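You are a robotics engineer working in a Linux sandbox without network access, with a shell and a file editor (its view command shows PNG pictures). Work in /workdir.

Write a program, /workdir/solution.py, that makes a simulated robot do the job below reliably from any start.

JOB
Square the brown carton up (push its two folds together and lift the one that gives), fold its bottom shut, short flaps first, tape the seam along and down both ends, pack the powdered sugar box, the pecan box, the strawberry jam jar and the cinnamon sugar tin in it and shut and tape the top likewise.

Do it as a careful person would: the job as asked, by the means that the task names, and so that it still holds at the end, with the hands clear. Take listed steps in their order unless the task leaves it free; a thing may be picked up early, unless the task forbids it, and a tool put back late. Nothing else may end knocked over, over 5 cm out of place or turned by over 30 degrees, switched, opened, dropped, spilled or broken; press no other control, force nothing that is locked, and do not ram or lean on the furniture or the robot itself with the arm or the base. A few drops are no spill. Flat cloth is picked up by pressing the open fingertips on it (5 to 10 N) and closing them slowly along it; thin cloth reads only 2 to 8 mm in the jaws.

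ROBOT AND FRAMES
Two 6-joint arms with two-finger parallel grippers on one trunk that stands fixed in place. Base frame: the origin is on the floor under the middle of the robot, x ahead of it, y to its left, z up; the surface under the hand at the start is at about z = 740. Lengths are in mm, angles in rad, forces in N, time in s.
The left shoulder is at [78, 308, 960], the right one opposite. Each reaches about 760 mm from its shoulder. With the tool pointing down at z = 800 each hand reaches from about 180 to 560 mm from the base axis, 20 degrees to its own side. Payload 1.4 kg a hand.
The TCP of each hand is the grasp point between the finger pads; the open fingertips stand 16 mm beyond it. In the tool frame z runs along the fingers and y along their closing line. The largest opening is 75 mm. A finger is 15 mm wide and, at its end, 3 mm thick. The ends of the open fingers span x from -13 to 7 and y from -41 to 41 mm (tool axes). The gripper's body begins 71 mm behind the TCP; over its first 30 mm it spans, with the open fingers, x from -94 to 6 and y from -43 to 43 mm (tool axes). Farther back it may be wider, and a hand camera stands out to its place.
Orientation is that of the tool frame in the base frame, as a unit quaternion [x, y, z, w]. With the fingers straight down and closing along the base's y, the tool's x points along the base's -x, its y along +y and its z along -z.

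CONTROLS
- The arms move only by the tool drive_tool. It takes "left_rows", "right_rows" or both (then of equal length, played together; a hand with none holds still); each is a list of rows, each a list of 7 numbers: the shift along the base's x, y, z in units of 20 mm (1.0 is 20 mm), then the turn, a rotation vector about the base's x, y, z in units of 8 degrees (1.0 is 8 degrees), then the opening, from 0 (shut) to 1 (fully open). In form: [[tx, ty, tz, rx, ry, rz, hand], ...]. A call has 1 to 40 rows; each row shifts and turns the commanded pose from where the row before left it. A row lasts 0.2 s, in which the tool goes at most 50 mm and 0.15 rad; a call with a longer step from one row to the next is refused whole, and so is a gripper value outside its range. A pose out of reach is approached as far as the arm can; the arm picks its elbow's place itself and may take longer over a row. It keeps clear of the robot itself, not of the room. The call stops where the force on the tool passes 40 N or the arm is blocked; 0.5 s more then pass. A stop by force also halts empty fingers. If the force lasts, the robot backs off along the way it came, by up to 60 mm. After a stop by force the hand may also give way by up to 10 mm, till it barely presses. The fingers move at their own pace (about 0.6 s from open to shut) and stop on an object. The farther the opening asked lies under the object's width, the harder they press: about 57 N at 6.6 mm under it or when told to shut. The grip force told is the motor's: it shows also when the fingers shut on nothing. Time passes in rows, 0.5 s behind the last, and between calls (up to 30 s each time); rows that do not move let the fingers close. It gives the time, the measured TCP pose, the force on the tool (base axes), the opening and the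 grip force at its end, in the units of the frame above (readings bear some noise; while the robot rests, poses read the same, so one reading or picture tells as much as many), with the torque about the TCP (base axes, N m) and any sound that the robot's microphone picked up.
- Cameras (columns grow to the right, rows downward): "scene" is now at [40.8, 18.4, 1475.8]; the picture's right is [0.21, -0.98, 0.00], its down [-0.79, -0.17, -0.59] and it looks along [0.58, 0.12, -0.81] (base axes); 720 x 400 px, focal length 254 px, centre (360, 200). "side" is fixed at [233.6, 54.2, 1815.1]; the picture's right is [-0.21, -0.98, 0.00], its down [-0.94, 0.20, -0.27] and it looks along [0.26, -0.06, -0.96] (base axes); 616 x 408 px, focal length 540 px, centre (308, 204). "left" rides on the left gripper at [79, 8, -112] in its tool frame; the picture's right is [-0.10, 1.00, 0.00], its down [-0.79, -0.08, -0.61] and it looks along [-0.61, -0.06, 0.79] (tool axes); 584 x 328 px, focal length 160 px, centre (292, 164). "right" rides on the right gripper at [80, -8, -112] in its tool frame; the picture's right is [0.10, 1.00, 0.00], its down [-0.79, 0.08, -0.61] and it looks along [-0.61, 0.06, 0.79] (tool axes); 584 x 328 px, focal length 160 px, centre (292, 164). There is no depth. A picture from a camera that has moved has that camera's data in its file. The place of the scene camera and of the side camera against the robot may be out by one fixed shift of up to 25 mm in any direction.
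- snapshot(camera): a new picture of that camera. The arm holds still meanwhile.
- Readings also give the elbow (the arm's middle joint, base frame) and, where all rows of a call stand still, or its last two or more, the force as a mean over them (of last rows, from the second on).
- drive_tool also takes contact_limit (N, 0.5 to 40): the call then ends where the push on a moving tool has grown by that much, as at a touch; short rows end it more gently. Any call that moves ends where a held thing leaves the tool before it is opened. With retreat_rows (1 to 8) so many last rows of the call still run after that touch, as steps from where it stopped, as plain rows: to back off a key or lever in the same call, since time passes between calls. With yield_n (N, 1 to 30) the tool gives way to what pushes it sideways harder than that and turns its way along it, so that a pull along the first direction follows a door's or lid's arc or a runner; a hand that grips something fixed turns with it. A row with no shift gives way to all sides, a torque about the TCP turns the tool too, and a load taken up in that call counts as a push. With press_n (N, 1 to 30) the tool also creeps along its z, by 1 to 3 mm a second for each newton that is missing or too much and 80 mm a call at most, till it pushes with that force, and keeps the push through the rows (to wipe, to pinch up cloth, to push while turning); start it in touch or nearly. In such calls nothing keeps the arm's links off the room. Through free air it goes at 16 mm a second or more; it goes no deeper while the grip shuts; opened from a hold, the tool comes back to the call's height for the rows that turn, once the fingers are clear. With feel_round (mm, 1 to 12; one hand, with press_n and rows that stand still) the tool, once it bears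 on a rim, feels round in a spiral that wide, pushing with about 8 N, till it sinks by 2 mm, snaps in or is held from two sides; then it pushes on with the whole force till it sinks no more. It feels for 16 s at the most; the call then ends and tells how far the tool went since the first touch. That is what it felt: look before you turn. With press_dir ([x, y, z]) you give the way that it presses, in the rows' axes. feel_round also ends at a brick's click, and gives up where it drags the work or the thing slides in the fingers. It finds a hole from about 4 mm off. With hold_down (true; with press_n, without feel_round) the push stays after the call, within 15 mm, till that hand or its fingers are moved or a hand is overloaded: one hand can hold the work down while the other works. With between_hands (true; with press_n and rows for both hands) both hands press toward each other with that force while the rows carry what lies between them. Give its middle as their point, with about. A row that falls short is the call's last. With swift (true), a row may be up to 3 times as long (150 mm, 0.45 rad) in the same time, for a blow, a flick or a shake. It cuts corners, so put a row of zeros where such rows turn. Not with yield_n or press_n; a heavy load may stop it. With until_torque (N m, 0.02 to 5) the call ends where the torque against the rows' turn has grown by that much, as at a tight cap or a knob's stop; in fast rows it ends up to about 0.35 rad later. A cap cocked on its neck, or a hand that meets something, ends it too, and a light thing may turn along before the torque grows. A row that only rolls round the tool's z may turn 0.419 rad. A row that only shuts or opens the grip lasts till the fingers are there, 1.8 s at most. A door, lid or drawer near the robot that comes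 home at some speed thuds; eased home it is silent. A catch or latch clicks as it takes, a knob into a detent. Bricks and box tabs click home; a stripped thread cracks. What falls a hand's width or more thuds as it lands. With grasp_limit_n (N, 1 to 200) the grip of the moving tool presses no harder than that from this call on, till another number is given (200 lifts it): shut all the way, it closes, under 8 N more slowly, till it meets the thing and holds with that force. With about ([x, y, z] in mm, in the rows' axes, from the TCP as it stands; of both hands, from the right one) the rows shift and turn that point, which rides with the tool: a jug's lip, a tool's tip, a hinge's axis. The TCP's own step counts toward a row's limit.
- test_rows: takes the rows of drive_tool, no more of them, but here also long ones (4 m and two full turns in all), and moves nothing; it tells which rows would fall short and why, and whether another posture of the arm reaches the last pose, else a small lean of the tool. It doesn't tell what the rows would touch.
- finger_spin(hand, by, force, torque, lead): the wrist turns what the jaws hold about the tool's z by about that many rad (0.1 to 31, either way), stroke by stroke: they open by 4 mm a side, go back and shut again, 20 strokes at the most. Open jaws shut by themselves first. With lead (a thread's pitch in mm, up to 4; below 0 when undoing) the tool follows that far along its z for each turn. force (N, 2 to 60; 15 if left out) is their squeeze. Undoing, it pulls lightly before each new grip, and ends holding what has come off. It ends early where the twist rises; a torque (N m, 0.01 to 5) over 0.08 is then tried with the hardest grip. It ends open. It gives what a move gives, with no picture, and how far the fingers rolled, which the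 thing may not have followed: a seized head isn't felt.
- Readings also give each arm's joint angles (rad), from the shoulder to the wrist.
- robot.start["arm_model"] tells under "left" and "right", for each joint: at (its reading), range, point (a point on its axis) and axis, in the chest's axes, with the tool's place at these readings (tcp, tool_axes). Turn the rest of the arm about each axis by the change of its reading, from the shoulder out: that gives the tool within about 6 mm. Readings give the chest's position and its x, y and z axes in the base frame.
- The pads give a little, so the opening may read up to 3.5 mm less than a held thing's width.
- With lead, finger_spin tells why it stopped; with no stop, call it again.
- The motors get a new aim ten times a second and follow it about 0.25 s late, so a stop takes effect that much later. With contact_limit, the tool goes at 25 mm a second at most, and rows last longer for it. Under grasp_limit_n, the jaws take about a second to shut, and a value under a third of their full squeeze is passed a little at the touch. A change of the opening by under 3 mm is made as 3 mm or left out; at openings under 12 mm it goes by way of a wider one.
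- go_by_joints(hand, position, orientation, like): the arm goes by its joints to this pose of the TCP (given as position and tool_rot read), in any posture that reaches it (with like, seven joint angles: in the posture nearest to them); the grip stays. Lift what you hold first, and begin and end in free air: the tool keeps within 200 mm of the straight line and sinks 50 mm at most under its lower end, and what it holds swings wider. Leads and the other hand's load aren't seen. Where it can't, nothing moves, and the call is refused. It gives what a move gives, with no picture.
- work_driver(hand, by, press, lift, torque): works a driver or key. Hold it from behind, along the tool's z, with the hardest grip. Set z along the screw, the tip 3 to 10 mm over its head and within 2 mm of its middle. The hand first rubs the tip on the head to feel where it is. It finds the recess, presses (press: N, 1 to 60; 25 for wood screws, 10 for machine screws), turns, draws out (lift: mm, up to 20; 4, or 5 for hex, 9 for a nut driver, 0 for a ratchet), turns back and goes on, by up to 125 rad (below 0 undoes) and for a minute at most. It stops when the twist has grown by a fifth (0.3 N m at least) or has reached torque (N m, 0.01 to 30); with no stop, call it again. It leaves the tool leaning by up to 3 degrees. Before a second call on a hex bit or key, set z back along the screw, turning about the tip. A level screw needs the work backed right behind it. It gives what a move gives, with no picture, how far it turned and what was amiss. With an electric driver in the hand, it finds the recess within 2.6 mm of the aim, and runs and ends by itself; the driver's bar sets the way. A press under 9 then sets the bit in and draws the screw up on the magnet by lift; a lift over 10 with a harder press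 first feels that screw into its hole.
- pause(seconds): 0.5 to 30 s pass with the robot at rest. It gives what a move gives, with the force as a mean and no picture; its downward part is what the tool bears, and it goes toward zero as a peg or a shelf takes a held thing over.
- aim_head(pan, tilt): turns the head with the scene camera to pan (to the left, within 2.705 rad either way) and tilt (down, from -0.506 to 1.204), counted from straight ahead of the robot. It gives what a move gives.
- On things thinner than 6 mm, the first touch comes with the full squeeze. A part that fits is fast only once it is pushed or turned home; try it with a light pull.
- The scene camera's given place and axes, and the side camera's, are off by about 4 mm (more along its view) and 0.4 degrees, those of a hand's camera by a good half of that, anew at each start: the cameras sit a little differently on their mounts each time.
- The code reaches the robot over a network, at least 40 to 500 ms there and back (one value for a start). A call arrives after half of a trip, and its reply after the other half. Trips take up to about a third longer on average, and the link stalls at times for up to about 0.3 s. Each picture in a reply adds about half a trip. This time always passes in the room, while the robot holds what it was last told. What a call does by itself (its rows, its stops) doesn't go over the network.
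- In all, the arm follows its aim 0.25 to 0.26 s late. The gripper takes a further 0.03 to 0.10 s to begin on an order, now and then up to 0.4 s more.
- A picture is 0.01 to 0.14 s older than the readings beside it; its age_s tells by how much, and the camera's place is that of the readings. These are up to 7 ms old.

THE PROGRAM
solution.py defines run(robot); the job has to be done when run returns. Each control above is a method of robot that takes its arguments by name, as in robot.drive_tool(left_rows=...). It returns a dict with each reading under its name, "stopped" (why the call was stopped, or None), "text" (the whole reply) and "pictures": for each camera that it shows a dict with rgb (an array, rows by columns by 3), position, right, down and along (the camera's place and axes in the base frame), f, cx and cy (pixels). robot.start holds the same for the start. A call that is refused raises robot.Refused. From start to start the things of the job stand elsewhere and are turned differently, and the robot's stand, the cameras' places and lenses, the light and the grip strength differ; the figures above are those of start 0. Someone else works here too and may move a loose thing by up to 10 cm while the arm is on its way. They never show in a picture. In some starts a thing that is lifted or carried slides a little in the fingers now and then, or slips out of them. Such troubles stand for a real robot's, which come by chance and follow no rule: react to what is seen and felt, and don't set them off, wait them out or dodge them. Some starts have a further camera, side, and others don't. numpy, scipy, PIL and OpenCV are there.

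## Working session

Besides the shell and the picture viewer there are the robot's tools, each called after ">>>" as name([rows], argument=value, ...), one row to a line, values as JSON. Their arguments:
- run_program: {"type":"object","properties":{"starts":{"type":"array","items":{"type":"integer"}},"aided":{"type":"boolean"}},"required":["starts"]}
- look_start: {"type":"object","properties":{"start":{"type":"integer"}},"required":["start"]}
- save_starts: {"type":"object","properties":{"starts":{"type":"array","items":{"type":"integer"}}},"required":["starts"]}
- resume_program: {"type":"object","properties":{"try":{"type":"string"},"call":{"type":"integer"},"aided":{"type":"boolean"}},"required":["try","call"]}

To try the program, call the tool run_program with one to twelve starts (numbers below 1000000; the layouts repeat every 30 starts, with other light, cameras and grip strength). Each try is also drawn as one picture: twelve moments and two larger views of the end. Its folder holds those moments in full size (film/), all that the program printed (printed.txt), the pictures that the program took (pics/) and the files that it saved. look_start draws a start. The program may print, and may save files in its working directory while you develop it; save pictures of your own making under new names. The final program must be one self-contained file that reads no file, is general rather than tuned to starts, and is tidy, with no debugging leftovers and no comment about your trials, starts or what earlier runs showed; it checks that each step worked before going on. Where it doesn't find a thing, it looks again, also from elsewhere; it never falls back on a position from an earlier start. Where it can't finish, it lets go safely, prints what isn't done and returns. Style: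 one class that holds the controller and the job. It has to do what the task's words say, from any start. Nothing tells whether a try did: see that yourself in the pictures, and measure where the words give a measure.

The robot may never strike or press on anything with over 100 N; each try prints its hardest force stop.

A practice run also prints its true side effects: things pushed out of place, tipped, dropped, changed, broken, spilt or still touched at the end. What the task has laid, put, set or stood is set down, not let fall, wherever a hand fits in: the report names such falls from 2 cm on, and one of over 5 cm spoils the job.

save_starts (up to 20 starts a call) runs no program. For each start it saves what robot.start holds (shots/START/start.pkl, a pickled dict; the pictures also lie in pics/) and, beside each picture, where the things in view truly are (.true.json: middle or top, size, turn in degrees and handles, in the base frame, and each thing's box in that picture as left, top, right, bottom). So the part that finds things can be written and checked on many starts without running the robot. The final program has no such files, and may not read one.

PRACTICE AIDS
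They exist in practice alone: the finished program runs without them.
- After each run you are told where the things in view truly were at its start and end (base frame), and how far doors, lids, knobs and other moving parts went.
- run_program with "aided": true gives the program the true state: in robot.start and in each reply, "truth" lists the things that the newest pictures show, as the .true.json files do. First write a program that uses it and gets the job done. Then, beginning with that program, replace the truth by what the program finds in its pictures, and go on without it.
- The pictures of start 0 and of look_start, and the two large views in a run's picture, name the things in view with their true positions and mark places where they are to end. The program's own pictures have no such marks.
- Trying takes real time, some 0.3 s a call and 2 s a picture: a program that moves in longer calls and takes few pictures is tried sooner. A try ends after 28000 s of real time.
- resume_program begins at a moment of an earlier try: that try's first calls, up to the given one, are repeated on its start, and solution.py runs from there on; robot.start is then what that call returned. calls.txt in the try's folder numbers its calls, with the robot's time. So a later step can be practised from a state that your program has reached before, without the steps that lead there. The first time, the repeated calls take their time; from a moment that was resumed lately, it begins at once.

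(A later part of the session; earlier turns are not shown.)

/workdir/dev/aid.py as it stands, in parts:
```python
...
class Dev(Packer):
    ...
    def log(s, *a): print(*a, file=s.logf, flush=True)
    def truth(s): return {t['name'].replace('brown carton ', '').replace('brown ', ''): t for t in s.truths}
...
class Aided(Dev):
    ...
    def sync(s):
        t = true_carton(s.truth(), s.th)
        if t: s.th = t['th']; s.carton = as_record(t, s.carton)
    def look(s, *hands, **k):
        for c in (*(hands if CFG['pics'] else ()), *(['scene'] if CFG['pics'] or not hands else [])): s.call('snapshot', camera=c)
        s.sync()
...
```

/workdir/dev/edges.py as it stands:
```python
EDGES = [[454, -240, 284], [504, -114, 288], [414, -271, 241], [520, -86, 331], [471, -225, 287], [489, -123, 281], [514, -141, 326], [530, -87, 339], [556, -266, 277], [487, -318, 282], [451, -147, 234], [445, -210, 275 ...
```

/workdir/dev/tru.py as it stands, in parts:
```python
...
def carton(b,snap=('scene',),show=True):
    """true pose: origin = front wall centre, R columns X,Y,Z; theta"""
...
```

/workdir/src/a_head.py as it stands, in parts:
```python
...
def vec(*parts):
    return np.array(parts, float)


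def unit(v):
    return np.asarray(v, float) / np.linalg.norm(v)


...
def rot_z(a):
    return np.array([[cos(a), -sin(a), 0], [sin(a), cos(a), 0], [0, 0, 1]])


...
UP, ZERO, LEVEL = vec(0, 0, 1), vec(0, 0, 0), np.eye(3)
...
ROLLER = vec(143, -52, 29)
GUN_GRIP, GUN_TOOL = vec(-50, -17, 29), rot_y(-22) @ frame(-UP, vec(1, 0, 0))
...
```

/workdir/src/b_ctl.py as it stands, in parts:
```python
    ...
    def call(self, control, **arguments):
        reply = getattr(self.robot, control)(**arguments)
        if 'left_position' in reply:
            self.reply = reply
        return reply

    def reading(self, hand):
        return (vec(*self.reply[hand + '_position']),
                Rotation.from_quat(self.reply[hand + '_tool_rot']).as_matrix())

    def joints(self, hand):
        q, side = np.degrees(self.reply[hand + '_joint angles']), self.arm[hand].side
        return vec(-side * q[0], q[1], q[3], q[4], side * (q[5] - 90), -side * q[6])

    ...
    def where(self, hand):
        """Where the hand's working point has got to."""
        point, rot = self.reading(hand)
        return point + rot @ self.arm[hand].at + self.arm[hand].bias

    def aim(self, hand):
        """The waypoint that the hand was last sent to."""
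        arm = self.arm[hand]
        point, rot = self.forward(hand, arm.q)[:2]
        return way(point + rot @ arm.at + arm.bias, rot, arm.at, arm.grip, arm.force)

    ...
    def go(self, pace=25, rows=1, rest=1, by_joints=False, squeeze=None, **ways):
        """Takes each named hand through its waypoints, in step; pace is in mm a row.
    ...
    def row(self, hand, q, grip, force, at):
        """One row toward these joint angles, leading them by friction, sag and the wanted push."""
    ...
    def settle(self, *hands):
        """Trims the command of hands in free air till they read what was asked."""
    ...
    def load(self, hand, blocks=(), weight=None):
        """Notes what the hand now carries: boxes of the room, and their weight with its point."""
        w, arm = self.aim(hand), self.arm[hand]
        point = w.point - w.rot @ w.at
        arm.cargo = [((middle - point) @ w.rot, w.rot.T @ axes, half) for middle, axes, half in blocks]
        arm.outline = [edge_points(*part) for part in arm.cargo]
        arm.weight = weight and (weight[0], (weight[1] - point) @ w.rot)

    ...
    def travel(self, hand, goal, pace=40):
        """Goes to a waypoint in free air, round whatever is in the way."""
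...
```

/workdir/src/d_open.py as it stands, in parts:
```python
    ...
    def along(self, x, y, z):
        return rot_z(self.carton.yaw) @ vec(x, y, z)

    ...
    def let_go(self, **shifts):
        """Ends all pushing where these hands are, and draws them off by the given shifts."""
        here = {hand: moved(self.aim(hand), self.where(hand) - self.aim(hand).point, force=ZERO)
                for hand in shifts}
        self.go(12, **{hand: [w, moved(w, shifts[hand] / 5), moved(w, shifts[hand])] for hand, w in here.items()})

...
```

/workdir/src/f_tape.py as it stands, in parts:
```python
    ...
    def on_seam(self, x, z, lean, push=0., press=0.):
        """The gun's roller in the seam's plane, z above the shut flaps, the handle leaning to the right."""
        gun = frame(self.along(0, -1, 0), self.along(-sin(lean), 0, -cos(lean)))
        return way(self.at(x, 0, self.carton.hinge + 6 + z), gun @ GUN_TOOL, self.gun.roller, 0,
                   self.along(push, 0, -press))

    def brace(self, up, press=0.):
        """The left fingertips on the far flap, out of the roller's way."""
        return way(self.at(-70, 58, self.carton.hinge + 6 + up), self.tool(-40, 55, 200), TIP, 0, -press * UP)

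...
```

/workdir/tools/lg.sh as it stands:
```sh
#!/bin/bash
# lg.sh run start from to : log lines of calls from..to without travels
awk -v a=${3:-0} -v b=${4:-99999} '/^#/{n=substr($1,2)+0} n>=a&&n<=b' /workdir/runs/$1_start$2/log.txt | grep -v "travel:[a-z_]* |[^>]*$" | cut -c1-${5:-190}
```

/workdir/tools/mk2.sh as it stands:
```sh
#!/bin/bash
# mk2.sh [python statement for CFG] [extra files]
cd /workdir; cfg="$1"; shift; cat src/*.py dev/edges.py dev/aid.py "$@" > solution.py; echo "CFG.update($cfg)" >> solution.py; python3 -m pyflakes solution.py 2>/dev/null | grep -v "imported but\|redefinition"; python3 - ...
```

```bash
cd /workdir; tools/lg.sh 080 0 126 250 230 | sed 's/ c / /; s/yaw //; s/[blrf]B=9[01] //g; s/ w22//; s/e\[[^]]*\] //g; s/roll:0 //; s/heard: //'
```

```text
#133 r(112,-1,141) F[0 0 0] R[114  -3 -44] | 440,-259,126 -57 th 87 bT=3 fT=6
#134 lay_tape:4 l(-54,-7,194) F[3 0 -8] w30 r(77,-2,150) F[-2 0 0] R[112 -19 -34] | 431,-228,126 -54 th 87 bB=87 fB=87 rB=90
#135 r(77,-1,162) F[-2 0 -1] R[112 -18 -21] | 431,-228,126 -54 th 87 bB=87 fB=87 rB=90
#136 r(77,-1,166) F[-2 0 -1] R[112 -16 -17] | 431,-227,126 -54 th 87 bB=87 fB=86 rB=90
#137 r(77,-1,172) F[-2 0 -1] R[113 -17 -11] | 431,-227,126 -54 th 87 bB=87 fB=86 rB=90
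#138 r(76,-1,179) F[-2 0 0] R[112 -19  -4] | 431,-227,126 -54 th 87 bB=87 fB=86 rB=90
#139 r(67,-3,189) F[-1 0 -1] R[104 -21   6] | 432,-226,126 -53 th 87 bB=86 fB=85 rB=90
#140 r(56,-3,202) F[0 0 0] R[ 92 -19  18] | 432,-226,126 -53 th 87 bB=86 fB=85 rB=90
#141 r(55,-3,208) F[0 0 0] R[ 91 -21  25] | 432,-226,126 -53 th 87 bB=86 fB=85 rB=90
#142 r(55,-3,214) F[0 0 0] R[ 91 -21  31] | 432,-226,126 -53 th 87 bB=86 fB=85 rB=90
#143 r(54,-3,219) F[0 -1 0] R[ 91 -20  35] | 432,-226,126 -53 th 87 bB=86 fB=84 rB=90
#144 lay_tape:6 l(-60,-7,189) F[1 0 -9] w30 r(73,2,212) F[0 0 -2] R[106 -18  28] | 432,-226,126 -53 th 87 rB=90
#145 r(58,1,199) F[0 0 -1] R[ 91 -19  15] | 432,-226,126 -53 th 87 rB=90
#146 r(62,1,191) F[0 0 -5] R[ 94 -19  10] | 432,-226,126 -53 th 87 rB=90
#147 r(80,-3,181) F[0 0 -3] R[112 -24  -2] | 432,-226,126 -53 th 87 rB=90
#148 r(92,-8,170) F[0 0 0] R[122 -27 -13] | 432,-226,126 -53 th 87 rB=90
#149 r(100,-9,168) F[0 0 1] R[130 -30 -15] | 432,-226,126 -53 th 87 rB=90
#150 r(106,-7,167) F[0 -1 0] R[137 -27 -15] | 432,-226,126 -53 th 87 rB=90
#151 r(99,-7,167) F[0 0 0] R[132 -30 -18] | 432,-226,126 -53 th 87 rB=90
#152 r(88,-7,170) F[0 0 -2] R[121 -27 -15] | 432,-226,126 -53 th 87 rB=90
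#153 r(81,-7,170) F[0 0 -1] R[113 -28 -14] | 432,-226,126 -53 th 87 rB=90
#154 r(81,-6,170) F[-1 0 -1] R[112 -27 -15] | 432,-226,126 -53 th 87 rB=90
#155 r(80,-5,170) F[-2 0 -1] R[113 -26 -15] | 432,-226,126 -53 th 87 rB=90
#156 r(80,-4,170) F[-2 0 -2] R[114 -26 -16] | 432,-226,126 -53 th 87 rB=90
#157 r(80,-3,171) F[-3 0 -2] R[113 -26 -14] | 432,-226,126 -53 th 87 rB=90
#158 r(73,-2,171) F[-3 -1 0] R[114 -24 -14] | 427,-221,126 -54 th 87 rB=90
#161 let_go:4 l(-36,-18,217) F[-1 0 0] w30 R[115 -24 -12] | 419,-190,126 -59 th 87 bB=53 fB=56 lB=89 bT=2
#162 lay_tape:11 l(-61,53,224) F[3 -1 -16] w3 R[158 -74 -12] | 460,-122,131 -67 th 89 up [-1, -100, 6] bB=53 fB=52 lB=88 fT=5
#163 r(24,-22,172) F[-3 2 -2] R[111 -91 -14] | 458,-120,130 -66 th 89 up [0, -100, 5] bB=53 fB=53 lB=88 fT=6
#164 r(22,-24,175) F[-4 0 -1] R[112 -92 -11] | 456,-121,128 -66 th 89 up [0, -100, 4] bB=53 fB=53 lB=88 fT=8
#165 r(14,-28,182) F[-5 0 -1] R[107 -96  -4] | 455,-121,128 -66 th 89 up [0, -100, 4] bB=53 fB=53 lB=88 fT=10
#166 r(-29,-23,185) F[-2 1 -4] R[  65 -100   -1] | 455,-122,128 -66 th 89 up [0, -100, 4] bB=53 fB=53 lB=88 fT=10
#167 r(-56,-19,183) F[-1 0 -2] R[  37 -100   -1] | 454,-122,128 -66 th 89 up [0, -100, 4] bB=53 fB=53 lB=88 fT=10
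#168 r(-73,-17,181) F[-2 -1 0] R[  22 -100   -1] | 454,-122,128 -66 th 89 up [0, -100, 4] bB=53 fB=53 lB=88 fT=10
#169 r(-104,-15,167) F[-1 0 1] R[ -10 -103  -15] | 454,-122,128 -66 th 89 up [0, -100, 4] bB=53 fB=53 lB=88 fT=10
#170 r(-107,-14,170) F[-2 -1 4] R[ -12 -103  -11] | 454,-122,128 -66 th 89 up [0, -100, 4] bB=53 fB=53 lB=88 fT=10
#171 r(-114,-12,169) F[-1 -1 2] R[ -19 -103  -12] | 454,-122,128 -66 th 89 up [0, -100, 4] bB=53 fB=53 lB=88 fT=10
#172 r(-120,-12,170) F[-1 0 2] R[ -24 -102  -10] | 454,-122,128 -66 th 89 up [0, -100, 4] bB=53 fB=53 lB=88 fT=10
#175 r(-39,-91,173) F[0 -6 5] R[ -30 -102   -8] | 457,-120,128 -66 th 89 up [0, -100, 3] bB=53 fB=53 lB=88 rB=88 fT=8  >>right hand out of reach, approached as far as the arm can: row 8 (row 8: the a
#176 r(-41,-89,174) F[-12 -25 25] R[ -31 -100   -6] | 458,-120,128 -66 th 89 up [0, -100, 3] bB=53 fB=53 lB=88 rB=88 fT=8  >>right hand out of reach, approached as far as the arm can: row 1 (row 1: 
#177 r(-41,-89,175) F[-15 -23 32] R[ -32 -100   -6] | 458,-119,128 -66 th 89 up [0, -100, 3] bB=53 fB=53 lB=88 rB=88 fT=8  >>right hand out of reach, approached as far as the arm can: row 1 (row 1: t
#178 r(-70,-47,210) F[-6 -19 14] R[-61 -65  27] | 458,-119,128 -66 th 89 up [0, -100, 3] bB=53 fB=53 lB=88 rB=88 fT=8  >>right hand out of reach, approached as far as the arm can: row 3 (row 3: the ar
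#179 r(-53,-42,235) F[-2 -14  1] R[-46 -62  53] | 460,-118,128 -65 th 89 up [0, -100, 3] bB=53 fB=53 lB=88 rB=88 fT=7  >>right hand out of reach, approached as far as the arm can: row 5 (row 5: the ar
#182 r(-33,-54,256) F[-1 -7 -7] R[-26 -81  75] | 469,-109,126 -64 th 89 bB=53 fB=52 lB=88 rB=88  >>right hand out of reach, approached as far as the arm can: row 5 (row 5: the arm would meet the other
#183 r(-21,-63,271) F[0 -4 -11] R[-14 -96  92] | 474,-104,126 -63 th 88 bB=53 fB=52 lB=88 rB=88 bT=3 fT=-4  >>right hand out of reach, approached as far as the arm can: row 4 (row 4: the arm would m
#184 l(-3,-5,228) F[12 -6 -22] w2 r(-10,-76,281) F[1 -1 -10] R[  -5 -111  102] | 476,-101,126 -62 th 87 bB=53 fB=49 lB=89 rB=89 bT=6  >>right hand out of reach, approached as far as the 
#185 l(-16,22,245) F[12 -6 -11] w2 r(-28,-81,255) F[0 12 7] R[ -18 -136   71] | 487,-86,138 -61 th 87 up [5, -99, -13] bB=53 fB=45 lB=89 rB=89 bT=5  >>the left forearm leant on something,
#186 l(-26,38,254) F[7 -4 -6] w2 r(-59,-52,209) F[-1 12 8] R[ -44 -110   30] | 494,-76,144 -60 th 86 up [7, -98, -20] bB=53 fB=43 lB=89 rB=89 bT=6  >>the left forearm leant on something, 
#187 r(-86,-19,197) F[2 1 -5] R[-59 -87  20] | 501,-66,148 -60 th 86 up [10, -96, -27] bB=53 fB=40 lB=88 rB=89 bT=6  >>the right forearm leant on something, up to 19 N  >>hardest press of base, trunk 
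#188 r(-86,-18,197) F[2 1 -5] R[-61 -87  20] | 502,-66,148 -59 th 86 up [10, -96, -27] bB=53 fB=40 lB=88 rB=89 bT=6  >>the right forearm leant on something, up to 18 N  >>hardest press of base, trunk 
#189 r(-86,-19,196) F[2 1 -5] R[-61 -86  20] | 502,-66,148 -59 th 86 up [10, -96, -27] bB=53 fB=40 lB=88 rB=89 bT=6  >>the right forearm leant on something, up to 13 N  >>hardest press of base, trunk 
#190 r(-86,-18,196) F[2 1 -6] R[-61 -88  18] | 502,-66,148 -59 th 86 up [10, -96, -27] bB=53 fB=39 lB=88 rB=89 bT=6  >>the right forearm leant on something, up to 10 N  >>hardest press of base, trunk 
#191 r(-85,-17,195) F[2 1 -7] R[-62 -87  17] | 502,-66,148 -59 th 86 up [10, -96, -27] bB=53 fB=39 lB=88 rB=89 bT=7  >>the right forearm leant on something, up to 12 N  >>hardest press of base, trunk 
#194 lay_tape:19 l(-10,2,264) F[8 -5 -6] w2 r(-81,-59,180) F[10 12 -20] R[-80 -88   2] | 505,-61,150 -59 th 85 up [12, -94, -31] bB=53 fB=38 lB=88 rB=89 bT=6  >>the left forearm leant on somethi
#195 let_go:4 l(-31,53,308) F[-3 -1 0] w2 R[ -42 -130  -10] | 526,-29,187 -58 th 83 up [12, -86, -50] bB=53 fB=24 lB=88 rB=89  >>the left forearm leant on something, up to 13 N  >>hardest press of base, trunk or ar
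#196 travel:park | 319,356,106 -166 th 91 up [-39, 0, -92] bB=50 fB=-84 lB=88 rB=86  >>the left forearm leant on something, up to 7 N  >>hardest press of base, trunk or arm so far: 35 N
#197 r(-150,7,251) F[0 -1 -2] R[-42 323 246] | 319,356,106 -166 th 92 up [-39, 0, -92] bB=50 fB=-84 lB=88 rB=85  >>hardest press of base, trunk or arm so far: 35 N
FAILED end
```

```bash
cd /workdir; cat > dev/x2.py <<'E'
class Aided(Aided):
    def fix(s):
        s.sync(); g = s.truth().get('red tape gun')
        G = s.reading('right')[1] @ GUN_TOOL.T; u = unit(vec(*g['handles'][0]) - g['centre']); u0 = unit(vec(-94, -17, 0))
        G = Rotation.align_vectors([u, G[:, 2]], [u0, UP], [10, 1])[0].as_matrix()
        s.arm['right'].bias = s.arm['right'].bias + g['centre'] + G @ (ROLLER - vec(0, 0, 29)) - s.where('right')
    def lay_tape(self):
        def roll(pace, *stop):
            self.fix(); self.go(pace, rest=0, right=self.on_seam(*stop))
            if self.reply['stopped'] or np.linalg.norm(self.carton.foot - c0) > 35: raise RuntimeError('moved')
            return 'rip' in self.reply['text'].replace('grip', '')
        c0 = self.carton.foot
        self.travel('right', self.on_seam(150, -46, 28), 30); self.settle('right'); self.look('right')
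        roll(6, 125, -46, 28); roll(4, 115, -46, 28)
        for f in (.5, 1, 1.5, 2, 2.5, 3, 3.5, 4):
            if roll(4, 115, -46, 28, -f): break
        for z in range(-40, 3, 6): roll(4, 115, z, 28, -f - .3)
        roll(4, 112, 8, 26, -1); roll(4, 100, 20, 24); roll(4, 70, 18, 22); roll(4, 70, 11, 22)
        for f in (1, 2, 3, 4): roll(4, 70, 11, 22, 0, f)
        for x in (76, 82, 88, 93, 85, 75, 65, 55, 45, 35, 25, 15): roll(4, x, 11, 14 + x / 10, 0, 4)
        self.look('right')
        self.let_go(left=self.along(-15, 0, 25))
        self.go(10, left=[self.brace(28), self.brace(0), self.brace(0, 8)])
        for x in range(0, -91, -15): roll(5, x, 11, x * .45, 0, 4)
        roll(3, -97, 11, -45, 0, 3)
        self.look('right')
        roll(4, -97, 20, -48); roll(5, -130, 15, -52); roll(5, -130, -25, -56); roll(4, -115, -25, -56)
        for f in (1, 2, 2.5): roll(4, -115, -25, -56, f)
        self.look('right')
        for z in (-19, -13, -7, -13, -19, -25, -31, -37, -43, -49, -55, -61): roll(4, -115, z, -56, 2.8)
        self.look('right')
        raise RuntimeError('end')
E
tools/mk2.sh "stop=7,pics=True" dev/x2.py
```

```text
(no output)
```

>>> resume_program(try="runs/079_start0", call=117, aided=true)

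```text
start 0: the program ran to its end; ended at 299 s after 29 calls; force stops 0; side effects: brunch carton front bottom is still touched; gc gun is still touched; brunch carton back bottom is still touched; picture: runs/081_start0/film.png
truly, at the start (base frame, mm): brown carton middle [454.0, -240.0, 742.0], turned -102.0 degrees; powdered sugar box middle [575.0, 171.0, 762.0], turned -152.0 degrees; brown carton inside top [405.0, -230.0, 813.0], turned -102.0 degrees; pecan box middle [491.0, 125.0, 760.0], turned -152.0 degrees; strawberry jam jar middle [622.0, 85.0, 766.0], turned -152.0 degrees; cinnamon sugar tin middle [538.0, 39.0, 764.0], turned -152.0 degrees; brown carton front bottom flap middle [364.0, -221.0, 742.0], turned to 0.0 degrees (shut 90.0, open 0.0); brown carton left bottom flap middle [374.0, -193.0, 748.0], turned to 0.0 degrees (shut 90.0, open 0.0); brown carton back bottom flap middle [335.0, -358.0, 751.0], turned to 0.0 degrees (shut 90.0, open 0.0); brown carton left wall middle [460.0, -211.0, 748.0], turned to 2.0 degrees (shut 90.0, open 0.0); brown carton back wall middle [424.0, -377.0, 751.0], turned to 178.0 degrees (shut 90.0, open 0.0); brown carton left top flap middle [545.0, -229.0, 748.0], turned to 0.0 degrees (shut 90.0, open 0.0); brown carton front top flap middle [543.0, -260.0, 742.0], turned to 0.0 degrees (shut 90.0, open 0.0); yellow napkin middle [486.0, 499.0, 764.0], its own corners [[453.0, 529.0, 741.0], [474.0, 381.0, 745.0], [515.0, 525.0, 799.0], [494.0, 623.0, 729.0]], 22% lying open; brown carton back top flap middle [514.0, -396.0, 751.0], turned to 0.0 degrees (shut 90.0, open 0.0); red tape gun middle [509.0, -581.0, 769.0], turned 13.0 degrees
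truly, at the end (base frame, mm): brown carton middle [378.0, -257.0, 866.0], turned -45.0 degrees; powdered sugar box middle [575.0, 171.0, 762.0], turned -152.0 degrees; brown carton inside top [429.0, -206.0, 916.0], turned -45.0 degrees; pecan box middle [491.0, 125.0, 760.0], turned -152.0 degrees; strawberry jam jar middle [622.0, 85.0, 766.0], turned -152.0 degrees; cinnamon sugar tin middle [538.0, 39.0, 764.0], turned -152.0 degrees; brown carton front bottom flap middle [403.0, -232.0, 922.0], turned to 90.3 degrees (shut 90.0, open 0.0); brown carton left bottom flap middle [383.0, -163.0, 918.0], turned to 90.0 degrees (shut 90.0, open 0.0); brown carton back bottom flap middle [459.0, -185.0, 925.0], turned to 84.7 degrees (shut 90.0, open 0.0); red tape gun middle [581.0, -381.0, 1006.0], turned 131.0 degrees; brown carton right bottom flap middle [479.0, -254.0, 918.0], turned to 90.0 degrees (shut 90.0, open 0.0); brown carton left wall middle [359.0, -136.0, 866.0], turned to 87.2 degrees (shut 90.0, open 0.0); brown carton back wall middle [484.0, -160.0, 866.0], turned to 92.8 degrees (shut 90.0, open 0.0); brown carton front top flap middle [378.0, -257.0, 775.0], turned to 0.2 degrees (shut 90.0, open 0.0); brown carton left top flap middle [359.0, -136.0, 779.0], turned to 0.0 degrees (shut 90.0, open 0.0); carton leaflet middle [807.0, -213.0, 873.0], turned -90.0 degrees
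truly, parts that move: brown carton front bottom flap turns from 90 (shut) to 0 (open) degrees: 0 at the start, 0 to 90.3 on the way, 90.3 at the end; brown carton left bottom flap turns from 90 (shut) to 0 (open) degrees: 0 at the start, 0 to 90.1 on the way, 90 at the end; brown carton back bottom flap turns from 90 (shut) to 0 (open) degrees: 0 at the start, 0 to 90.2 on the way, 84.7 at the end; brown carton left wall turns from 90 (shut) to 0 (open) degrees: 2 at the start, 2 to 87.2 on the way, 87.2 at the end; brown carton back wall turns from 90 (shut) to 0 (open) degrees: 178 at the start, 92.8 to 178 on the way, 92.8 at the end; brown carton left top flap turns from 90 (shut) to 0 (open) degrees: 0 at the start, 0 to 0 on the way, 0 at the end; brown carton front top flap turns from 90 (shut) to 0 (open) degrees: 0 at the start, 0 to 6.3 on the way, 0.2 at the end; brown carton back top flap turns from 90 (shut) to 0 (open) degrees: 0 at the start, 0 to 0 on the way, 0 at the end
FAILED moved
6@117 end@146 real 31s | c 431,-208,126 yaw -45 th 87 bB=85 fB=90 lB=90 rB=90
```

```bash
cd /workdir; cat > tools/lt.sh <<'E'
#!/bin/bash
/workdir/tools/lg.sh $1 $2 $3 $4 200 | sed 's/ c / /; s/yaw //; s/[blrf]B=\(9[01]\|8[89]\) //g; s/ w22//; s/e\[[^]]*\] //g; s/roll:[0-9] r([^)]*) //; s/heard: //; s/ th 8[6-9]//; s/,126 / /; s/  */ /g; s/\[ /[/g' | cut -c1-${5:-130}
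E
chmod +x tools/lt.sh; tools/lt.sh 081 0 126 250
```

```text
#133 F[0 1 -1] R[124 -1 -44] | 440,-259 -57 fT=6
#134 F[0 0 -1] R[114 1 -43] | 440,-259 -57 fT=6
#135 F[-1 0 0] R[113 -0 -44] | 440,-259 -57 fT=6
#136 F[-1 0 0] R[114 1 -44] | 440,-259 -57 fT=6
#137 F[-2 0 0] R[113 -0 -49] | 440,-259 -57 fT=6
#138 F[-2 0 -1] R[115 0 -41] | 440,-259 -57 fT=6
#139 F[-3 1 -1] R[116 2 -45] | 440,-259 -57 fT=6
#140 F[-3 0 -1] R[113 1 -41] | 440,-258,127 -57 fT=6
#141 F[-4 0 -1] R[114 2 -41] | 440,-258 -57 fT=6
#142 F[-4 1 -1] R[112 -13 -43] | 443,-252 -54 fT=4 >>rip
#143 F[-4 0 0] R[113 -13 -35] | 446,-244,127 -52 fT=2
#144 F[-4 -1 0] R[113 -9 -30] | 448,-238,127 -49 fT=2 >>rip
#145 F[-5 0 -2] R[114 -14 -40] | 431,-216 -47 rB=90
#146 F[-5 0 -1] R[113 -10 -18] | 431,-208 -45 bB=85 >>rip
FAILED moved
```

```bash
cd /workdir; cat > dev/x3.py <<'E'
FARTHEST_LEAD = 300
class Aided(Aided):
    def fetch_gun(s):
        def rep(t):
            r = s.reply; s.log('   ', t, 'ft', s.carton and rot_z(s.carton.yaw).T @ r['left_ft_force'], 'q', np.round(s.joints('left') - s.arm['left'].q, 1).tolist(), r['text'].split('\n')[-1][:150])
        s.call('pause', seconds=.5); rep('0'); s.sync()
        a = s.arm['left']; w = s.aim('left')
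        for F, pn in ((11, 8), (13, 10), (15, 12), (17, 14)):
            rows = [s.row('left', a.q, a.grip, -UP * f, a.at) for f in (F - 1, F, F, F, F)]
            s.call('drive_tool', left_rows=rows, press_n=pn, press_dir=[0, 0, -1], hold_down=True); rep(F); s.log('   lead', np.linalg.norm(a.command[0] - s.reading('left')[0]))
            s.call('pause', seconds=1); rep('p')
        super().fetch_gun(); rep('gun')
    def lay_tape(self):
        def roll(pace, *stop):
            self.fix(); self.go(pace, rest=0, right=self.on_seam(*stop))
            if self.reply['stopped'] or np.linalg.norm(self.carton.foot - c0) > 35: raise RuntimeError('moved')
            return 'rip' in self.reply['text'].replace('grip', '')
        c0 = self.carton.foot
        self.travel('right', self.on_seam(150, -46, 28), 30); self.settle('right'); self.look('right')
        roll(6, 125, -46, 28); roll(4, 115, -46, 28)
        for f in (2, 3, 3.5, 4, 4.5, 5, 5.5, 6):
            if roll(4, 115, -46, 28, -f): break
        for z in range(-40, 3, 6): roll(4, 115, z, 28, -f - .3)
        raise RuntimeError('end')
E
tools/mk2.sh "stop=7,pics=True" dev/x2.py dev/x3.py
```

```text
(no output)
```

>>> resume_program(try="runs/079_start0", call=117, aided=true)

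```text
start 0: the program ran to its end; ended at 306 s after 29 calls; force stops 0; side effects: brunch carton front bottom is still touched; gc gun is still touched; brunch carton back bottom is still touched; picture: runs/082_start0/film.png
truly, at the start (base frame, mm): brown carton middle [454.0, -240.0, 742.0], turned -102.0 degrees; powdered sugar box middle [575.0, 171.0, 762.0], turned -152.0 degrees; brown carton inside top [405.0, -230.0, 813.0], turned -102.0 degrees; pecan box middle [491.0, 125.0, 760.0], turned -152.0 degrees; strawberry jam jar middle [622.0, 85.0, 766.0], turned -152.0 degrees; cinnamon sugar tin middle [538.0, 39.0, 764.0], turned -152.0 degrees; brown carton front bottom flap middle [364.0, -221.0, 742.0], turned to 0.0 degrees (shut 90.0, open 0.0); brown carton left bottom flap middle [374.0, -193.0, 748.0], turned to 0.0 degrees (shut 90.0, open 0.0); brown carton back bottom flap middle [335.0, -358.0, 751.0], turned to 0.0 degrees (shut 90.0, open 0.0); brown carton left wall middle [460.0, -211.0, 748.0], turned to 2.0 degrees (shut 90.0, open 0.0); brown carton back wall middle [424.0, -377.0, 751.0], turned to 178.0 degrees (shut 90.0, open 0.0); brown carton left top flap middle [545.0, -229.0, 748.0], turned to 0.0 degrees (shut 90.0, open 0.0); brown carton front top flap middle [543.0, -260.0, 742.0], turned to 0.0 degrees (shut 90.0, open 0.0); yellow napkin middle [486.0, 499.0, 764.0], its own corners [[453.0, 529.0, 741.0], [474.0, 381.0, 745.0], [515.0, 525.0, 799.0], [494.0, 623.0, 729.0]], 22% lying open; brown carton back top flap middle [514.0, -396.0, 751.0], turned to 0.0 degrees (shut 90.0, open 0.0); red tape gun middle [509.0, -581.0, 769.0], turned 13.0 degrees
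truly, at the end (base frame, mm): brown carton middle [381.0, -245.0, 866.0], turned -40.0 degrees; powdered sugar box middle [575.0, 171.0, 762.0], turned -152.0 degrees; brown carton inside top [427.0, -190.0, 916.0], turned -40.0 degrees; pecan box middle [491.0, 125.0, 760.0], turned -152.0 degrees; strawberry jam jar middle [622.0, 85.0, 766.0], turned -152.0 degrees; cinnamon sugar tin middle [538.0, 39.0, 764.0], turned -152.0 degrees; brown carton front bottom flap middle [403.0, -218.0, 922.0], turned to 90.1 degrees (shut 90.0, open 0.0); brown carton right bottom flap middle [481.0, -234.0, 918.0], turned to 89.8 degrees (shut 90.0, open 0.0); brown carton back bottom flap middle [457.0, -164.0, 937.0], turned to 66.0 degrees (shut 90.0, open 0.0); red tape gun middle [590.0, -355.0, 991.0], turned 131.0 degrees; brown carton left bottom flap middle [377.0, -151.0, 918.0], turned to 89.8 degrees (shut 90.0, open 0.0); brown carton back wall middle [478.0, -139.0, 866.0], turned to 92.8 degrees (shut 90.0, open 0.0); brown carton left wall middle [351.0, -127.0, 866.0], turned to 87.2 degrees (shut 90.0, open 0.0); brown carton front top flap middle [380.0, -246.0, 775.0], turned to -1.8 degrees (shut 90.0, open 0.0); brown carton left top flap middle [351.0, -127.0, 779.0], turned to 0.0 degrees (shut 90.0, open 0.0); carton leaflet middle [807.0, -213.0, 873.0], turned -90.0 degrees
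truly, parts that move: brown carton front bottom flap turns from 90 (shut) to 0 (open) degrees: 0 at the start, 0 to 90.3 on the way, 90.1 at the end; brown carton left bottom flap turns from 90 (shut) to 0 (open) degrees: 0 at the start, 0 to 90.1 on the way, 89.8 at the end; brown carton back bottom flap turns from 90 (shut) to 0 (open) degrees: 0 at the start, 0 to 90.2 on the way, 66 at the end; brown carton left wall turns from 90 (shut) to 0 (open) degrees: 2 at the start, 2 to 87.2 on the way, 87.2 at the end; brown carton back wall turns from 90 (shut) to 0 (open) degrees: 178 at the start, 92.8 to 178 on the way, 92.8 at the end; brown carton left top flap turns from 90 (shut) to 0 (open) degrees: 0 at the start, 0 to 0 on the way, 0 at the end; brown carton front top flap turns from 90 (shut) to 0 (open) degrees: 0 at the start, -1.8 to 6.3 on the way, -1.8 at the end; brown carton back top flap turns from 90 (shut) to 0 (open) degrees: 0 at the start, 0 to 0 on the way, 0 at the end
FAILED moved
6@117 end@146 real 34s | c 429,-192,126 yaw -40 th 87 bB=66 fB=90 lB=90 rB=90 fT=-2
```

```bash
cd /workdir; tools/lt.sh 082 0 100 250 210 | grep -v fetch_gun:[0-9]*.r
```

```text
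#119 fetch_gun:7 l(-52,-10,197) F[-1 1 -11] w30 r(126,-4,239) F[0 0 -1] w42 | 442,-258 -57 bB=86 fB=85 fT=4 >>stopped in row 5 (left hand): the arm w
 11 ft [0. -0. 2.] q [0.0, -0.6, 0.0, -2.1, -1.8, -0.1] stopped in row 5 (left hand): the arm was blocked (hand on something outside); the commanded pose is now the measured one
 lead 133.44562927382395
 p ft [-0. 0. 1.] q [0.0, -0.6, -0.1, -2.7, -1.9, -0.1] stops so far: 1
#121 fetch_gun:7 l(-47,-10,198) F[-7 0 -7] w30 | 442,-258 -57 bB=83 fB=82 fT=4
 13 ft [8. -0. 6.] q [0.1, -0.9, 1.5, -5.1, -1.9, -0.1] stops so far: 1
 lead 153.19234959400058
 p ft [8. -0. 7.] q [0.0, -0.9, 2.8, -7.7, -1.9, -0.1] stops so far: 1
#123 fetch_gun:7 l(-42,-10,190) F[-24 1 9] w30 | 442,-258 -57 fT=4
 15 ft [8. -1. 9.] q [0.0, -1.3, 5.9, -11.7, -1.8, -0.1] stops so far: 1
 lead 165.54505397636632
 p ft [5. 1. 10.] q [0.0, -1.3, 6.6, -13.4, -1.8, -0.1] stops so far: 1
#125 fetch_gun:7 l(-36,-10,188) F[-22 1 4] w30 | 442,-258 -57 fT=4
 17 ft [5. 0. 12.] q [0.0, -1.3, 8.4, -16.6, -1.8, -0.1] stops so far: 1
 lead 184.37941399116716
 p ft [4. -0. 13.] q [-0.0, -1.3, 8.8, -17.7, -1.8, -0.1] stops so far: 1
 gun [509. -581. 740.] 13.0 skew 8
 gun ft [1. -0. 12.] q [0.0, -1.3, 9.9, -20.1, -1.8, -0.2] stops so far: 1
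#136 travel:lay_tape | 442,-257 -57 fT=4 >>right hand out of reach, approached as far as the arm can: row 1 (row 1: the arm can't take that pose from this post
#139 F[-2 -5 -5] R[119 16 -37] | 442,-257 -57 fT=4
#140 F[-2 -4 -5] R[115 14 -32] | 442,-257 -57 fT=4
#141 F[-4 -4 -5] R[115 14 -31] | 442,-257 -57 fT=4
#142 F[-6 -6 -7] R[116 15 -34] | 442,-257 -57 fT=3
#143 F[-6 -7 -7] R[114 3 -20] | 445,-246 -52 fT=3 >>rip
#144 F[-8 -10 -7] R[113 1 -33] | 442,-231 -48 bB=86 >>rip
#145 F[-9 -7 -6] R[112 -9 -41] | 439,-216 -45 bB=76 rB=90
#146 F[-7 -8 -4] R[114 -10 -34] | 429,-192 -40 bB=66 fT=-2 >>rip
FAILED moved
```

```bash
cd /workdir; head -3 runs/082_start0/log.txt | cut -c1-200; cat dev/an9.py | head -30; python3 - <<'E'
import pickle
S=pickle.load(open('/workdir/start0/start.pkl','rb')) if 0 else pickle.load(open('/workdir/shots/0/start.pkl','rb'))
print(S.keys()); print(S['text'][:1500])
E
```

```text
== 6 tape the bottom (call 117)
    0 ft [ 2. -1. 13.] q [0.0, -0.3, 0.1, -0.0, -1.8, 0.0] head pan, tilt: [-0.251, 0.949]
#119 fetch_gun:7 l(-52,-10,197) e[8 -5 12] F[-1  1 -11] w30 r(126,-4,239) e[1 0 -1] F[0 0 -1] w42 | c 442,-258,126 yaw -57 th 87 bB=86 fB=85 lB=90 rB=90 fT=4  >>stopped in row 5 (left hand): the arm w
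import sys; sys.path.insert(0,'/workdir/dev')
import geo
exec(open('dev/lib1.py').read()+open('dev/tru.py').read()+open('dev/fl.py').read())
for c,az in (((440,-225),-55),((456,-261),-64)):
  C=Rz(az); cc=V(*c,0); h='right'; s=1
  for w in (0,75):
    out=[]
    for al in (15,20,25,30,35,40):
      for be in range(0,91,15):
        for roll in range(0,360,30):
          z=C@V(-sd(al),cd(al)*sd(be),-cd(al)*cd(be)); R=frame(z,C@V(0,-cd(be),-sd(be)))@Rz(roll)
          off=min([V(-3,g*(w/2+3),16) for g in(1,-1)],key=lambda o:(R@o)@C[:,0])
          P=[tip(cc+C@V(s*104,y,z),R,off) for y,z in((-35,824),(-20,900),(40,840))]
          m=margin(h,P)
          if m<5: continue
          Q,N=geo.world(h,*P[0],w); Q=(Q-cc)@C; cl=(s*Q[N!='tip',0]-104).min(); zm=Q[:,2].min()
          q=ik(h,*P[1])[0]; J=jac(h,q); J=J[:3]+np.cross(J[3:].T,R@off/1000).T; Cm=C.T@(J/KP)@J.T@C*1000
          if cl>2 and zm>770: out.append((round(np.linalg.eigvalsh(Cm[1:,1:]).max(),1),round(Cm[0,0],1),al,be,roll,round(m),round(cl),round(zm)))
    out.sort(key=lambda x:-x[5]-2*x[6]); print(c,w,len(out)); print(*[tuple(map(float,o)) for o in out[:6]],sep='\n')
dict_keys(['stopped', 'text', 't', 'left_position', 'left_tool_rot', 'left_ft_force', 'left_torque', 'left_grip_width', 'left_grip_force', 'left_joint angles', 'left_elbow', 'right_position', 'right_tool_rot', 'right_ft_force', 'right_torque', 'right_grip_width', 'right_grip_force', 'right_joint angles', 'right_elbow', 'chest position', 'chest axes', 'head pan, tilt', 'pictures', 'arm_model'])
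t: 0.0
left_position: [289.3, 419.1, 948.9]
left_tool_rot: [-0.007, 1.0, -0.003, -0.016]
left_ft_force: [1.0, -0.7, -0.1]
left_torque: [-0.02, 0.02, -0.01]
left_grip_width: 75.1
left_grip_force: 0.1
left_joint angles: [-0.408, 0.136, 0.0, 1.808, 1.227, 1.578, -0.394]
left_elbow: [111.1, 321.8, 1222.0]
right_position: [358.4, -265.2, 950.8]
right_tool_rot: [-0.004, 1.0, 0.011, 0.006]
right_ft_force: [-1.3, -0.5, -0.3]
right_torque: [0.03, -0.03, 0.0]
right_grip_width: 75.1
right_grip_force: 0.1
right_joint angles: [0.091, 0.267, 0.0, 1.635, 1.223, 1.55, 0.084]
right_elbow: [148.9, -292.1, 1214.9]
chest position: [0.1, -0.0, 960.0]
chest axes: [[1.0, 0.0, 0.0], [0.0, 1.0, 0.0], [0.0, 0.0, 1.0]]
head pan, tilt: [0.208, 0.941]
```

```bash
cd /workdir; ls; ls src dev tools; wc -l src/*.py
```

```text
dev
pics
runs
shots
solution.py
src
start0
tools
view
dev:
aid.py
an1.py
an10.py
an11.py
an12.py
an2.py
an3.py
an4.py
an5.py
an6.py
an7.py
an8.py
an9.py
e0.py
e1.py
e10.py
e11.py
e12.py
e13.py
e14.py
e15.py
e16.py
e17.py
e18.py
e19.py
e2.py
e20.py
e21.py
e22.py
e23.py
e24.py
e25.py
e26.py
e27.py
e28.py
e29.py
e3.py
e30.py
e4.py
e5.py
e6.py
e7.py
e8.py
e9.py
edges.py
fl.py
flip.py
geo.py
gun.py
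lay.py
lays.py
lib0.py
lib1.py
off.py
s1.py
s2.py
s3.py
s4.py
s5.py
s6.py
tru.py
vis0.py
x1.py
x2.py
x3.py

src:
a_head.py
b_ctl.py
d_open.py
e_flaps.py
f_tape.py
g_flip.py
z_main.py

tools:
crop.py
dry.py
kin.py
last.py
lg.sh
lt.sh
mk.sh
mk2.sh
res.py
sheet.py
v.py
  141 src/a_head.py
  334 src/b_ctl.py
  281 src/d_open.py
  110 src/e_flaps.py
   79 src/f_tape.py
   37 src/g_flip.py
   39 src/z_main.py
 1021 total
```

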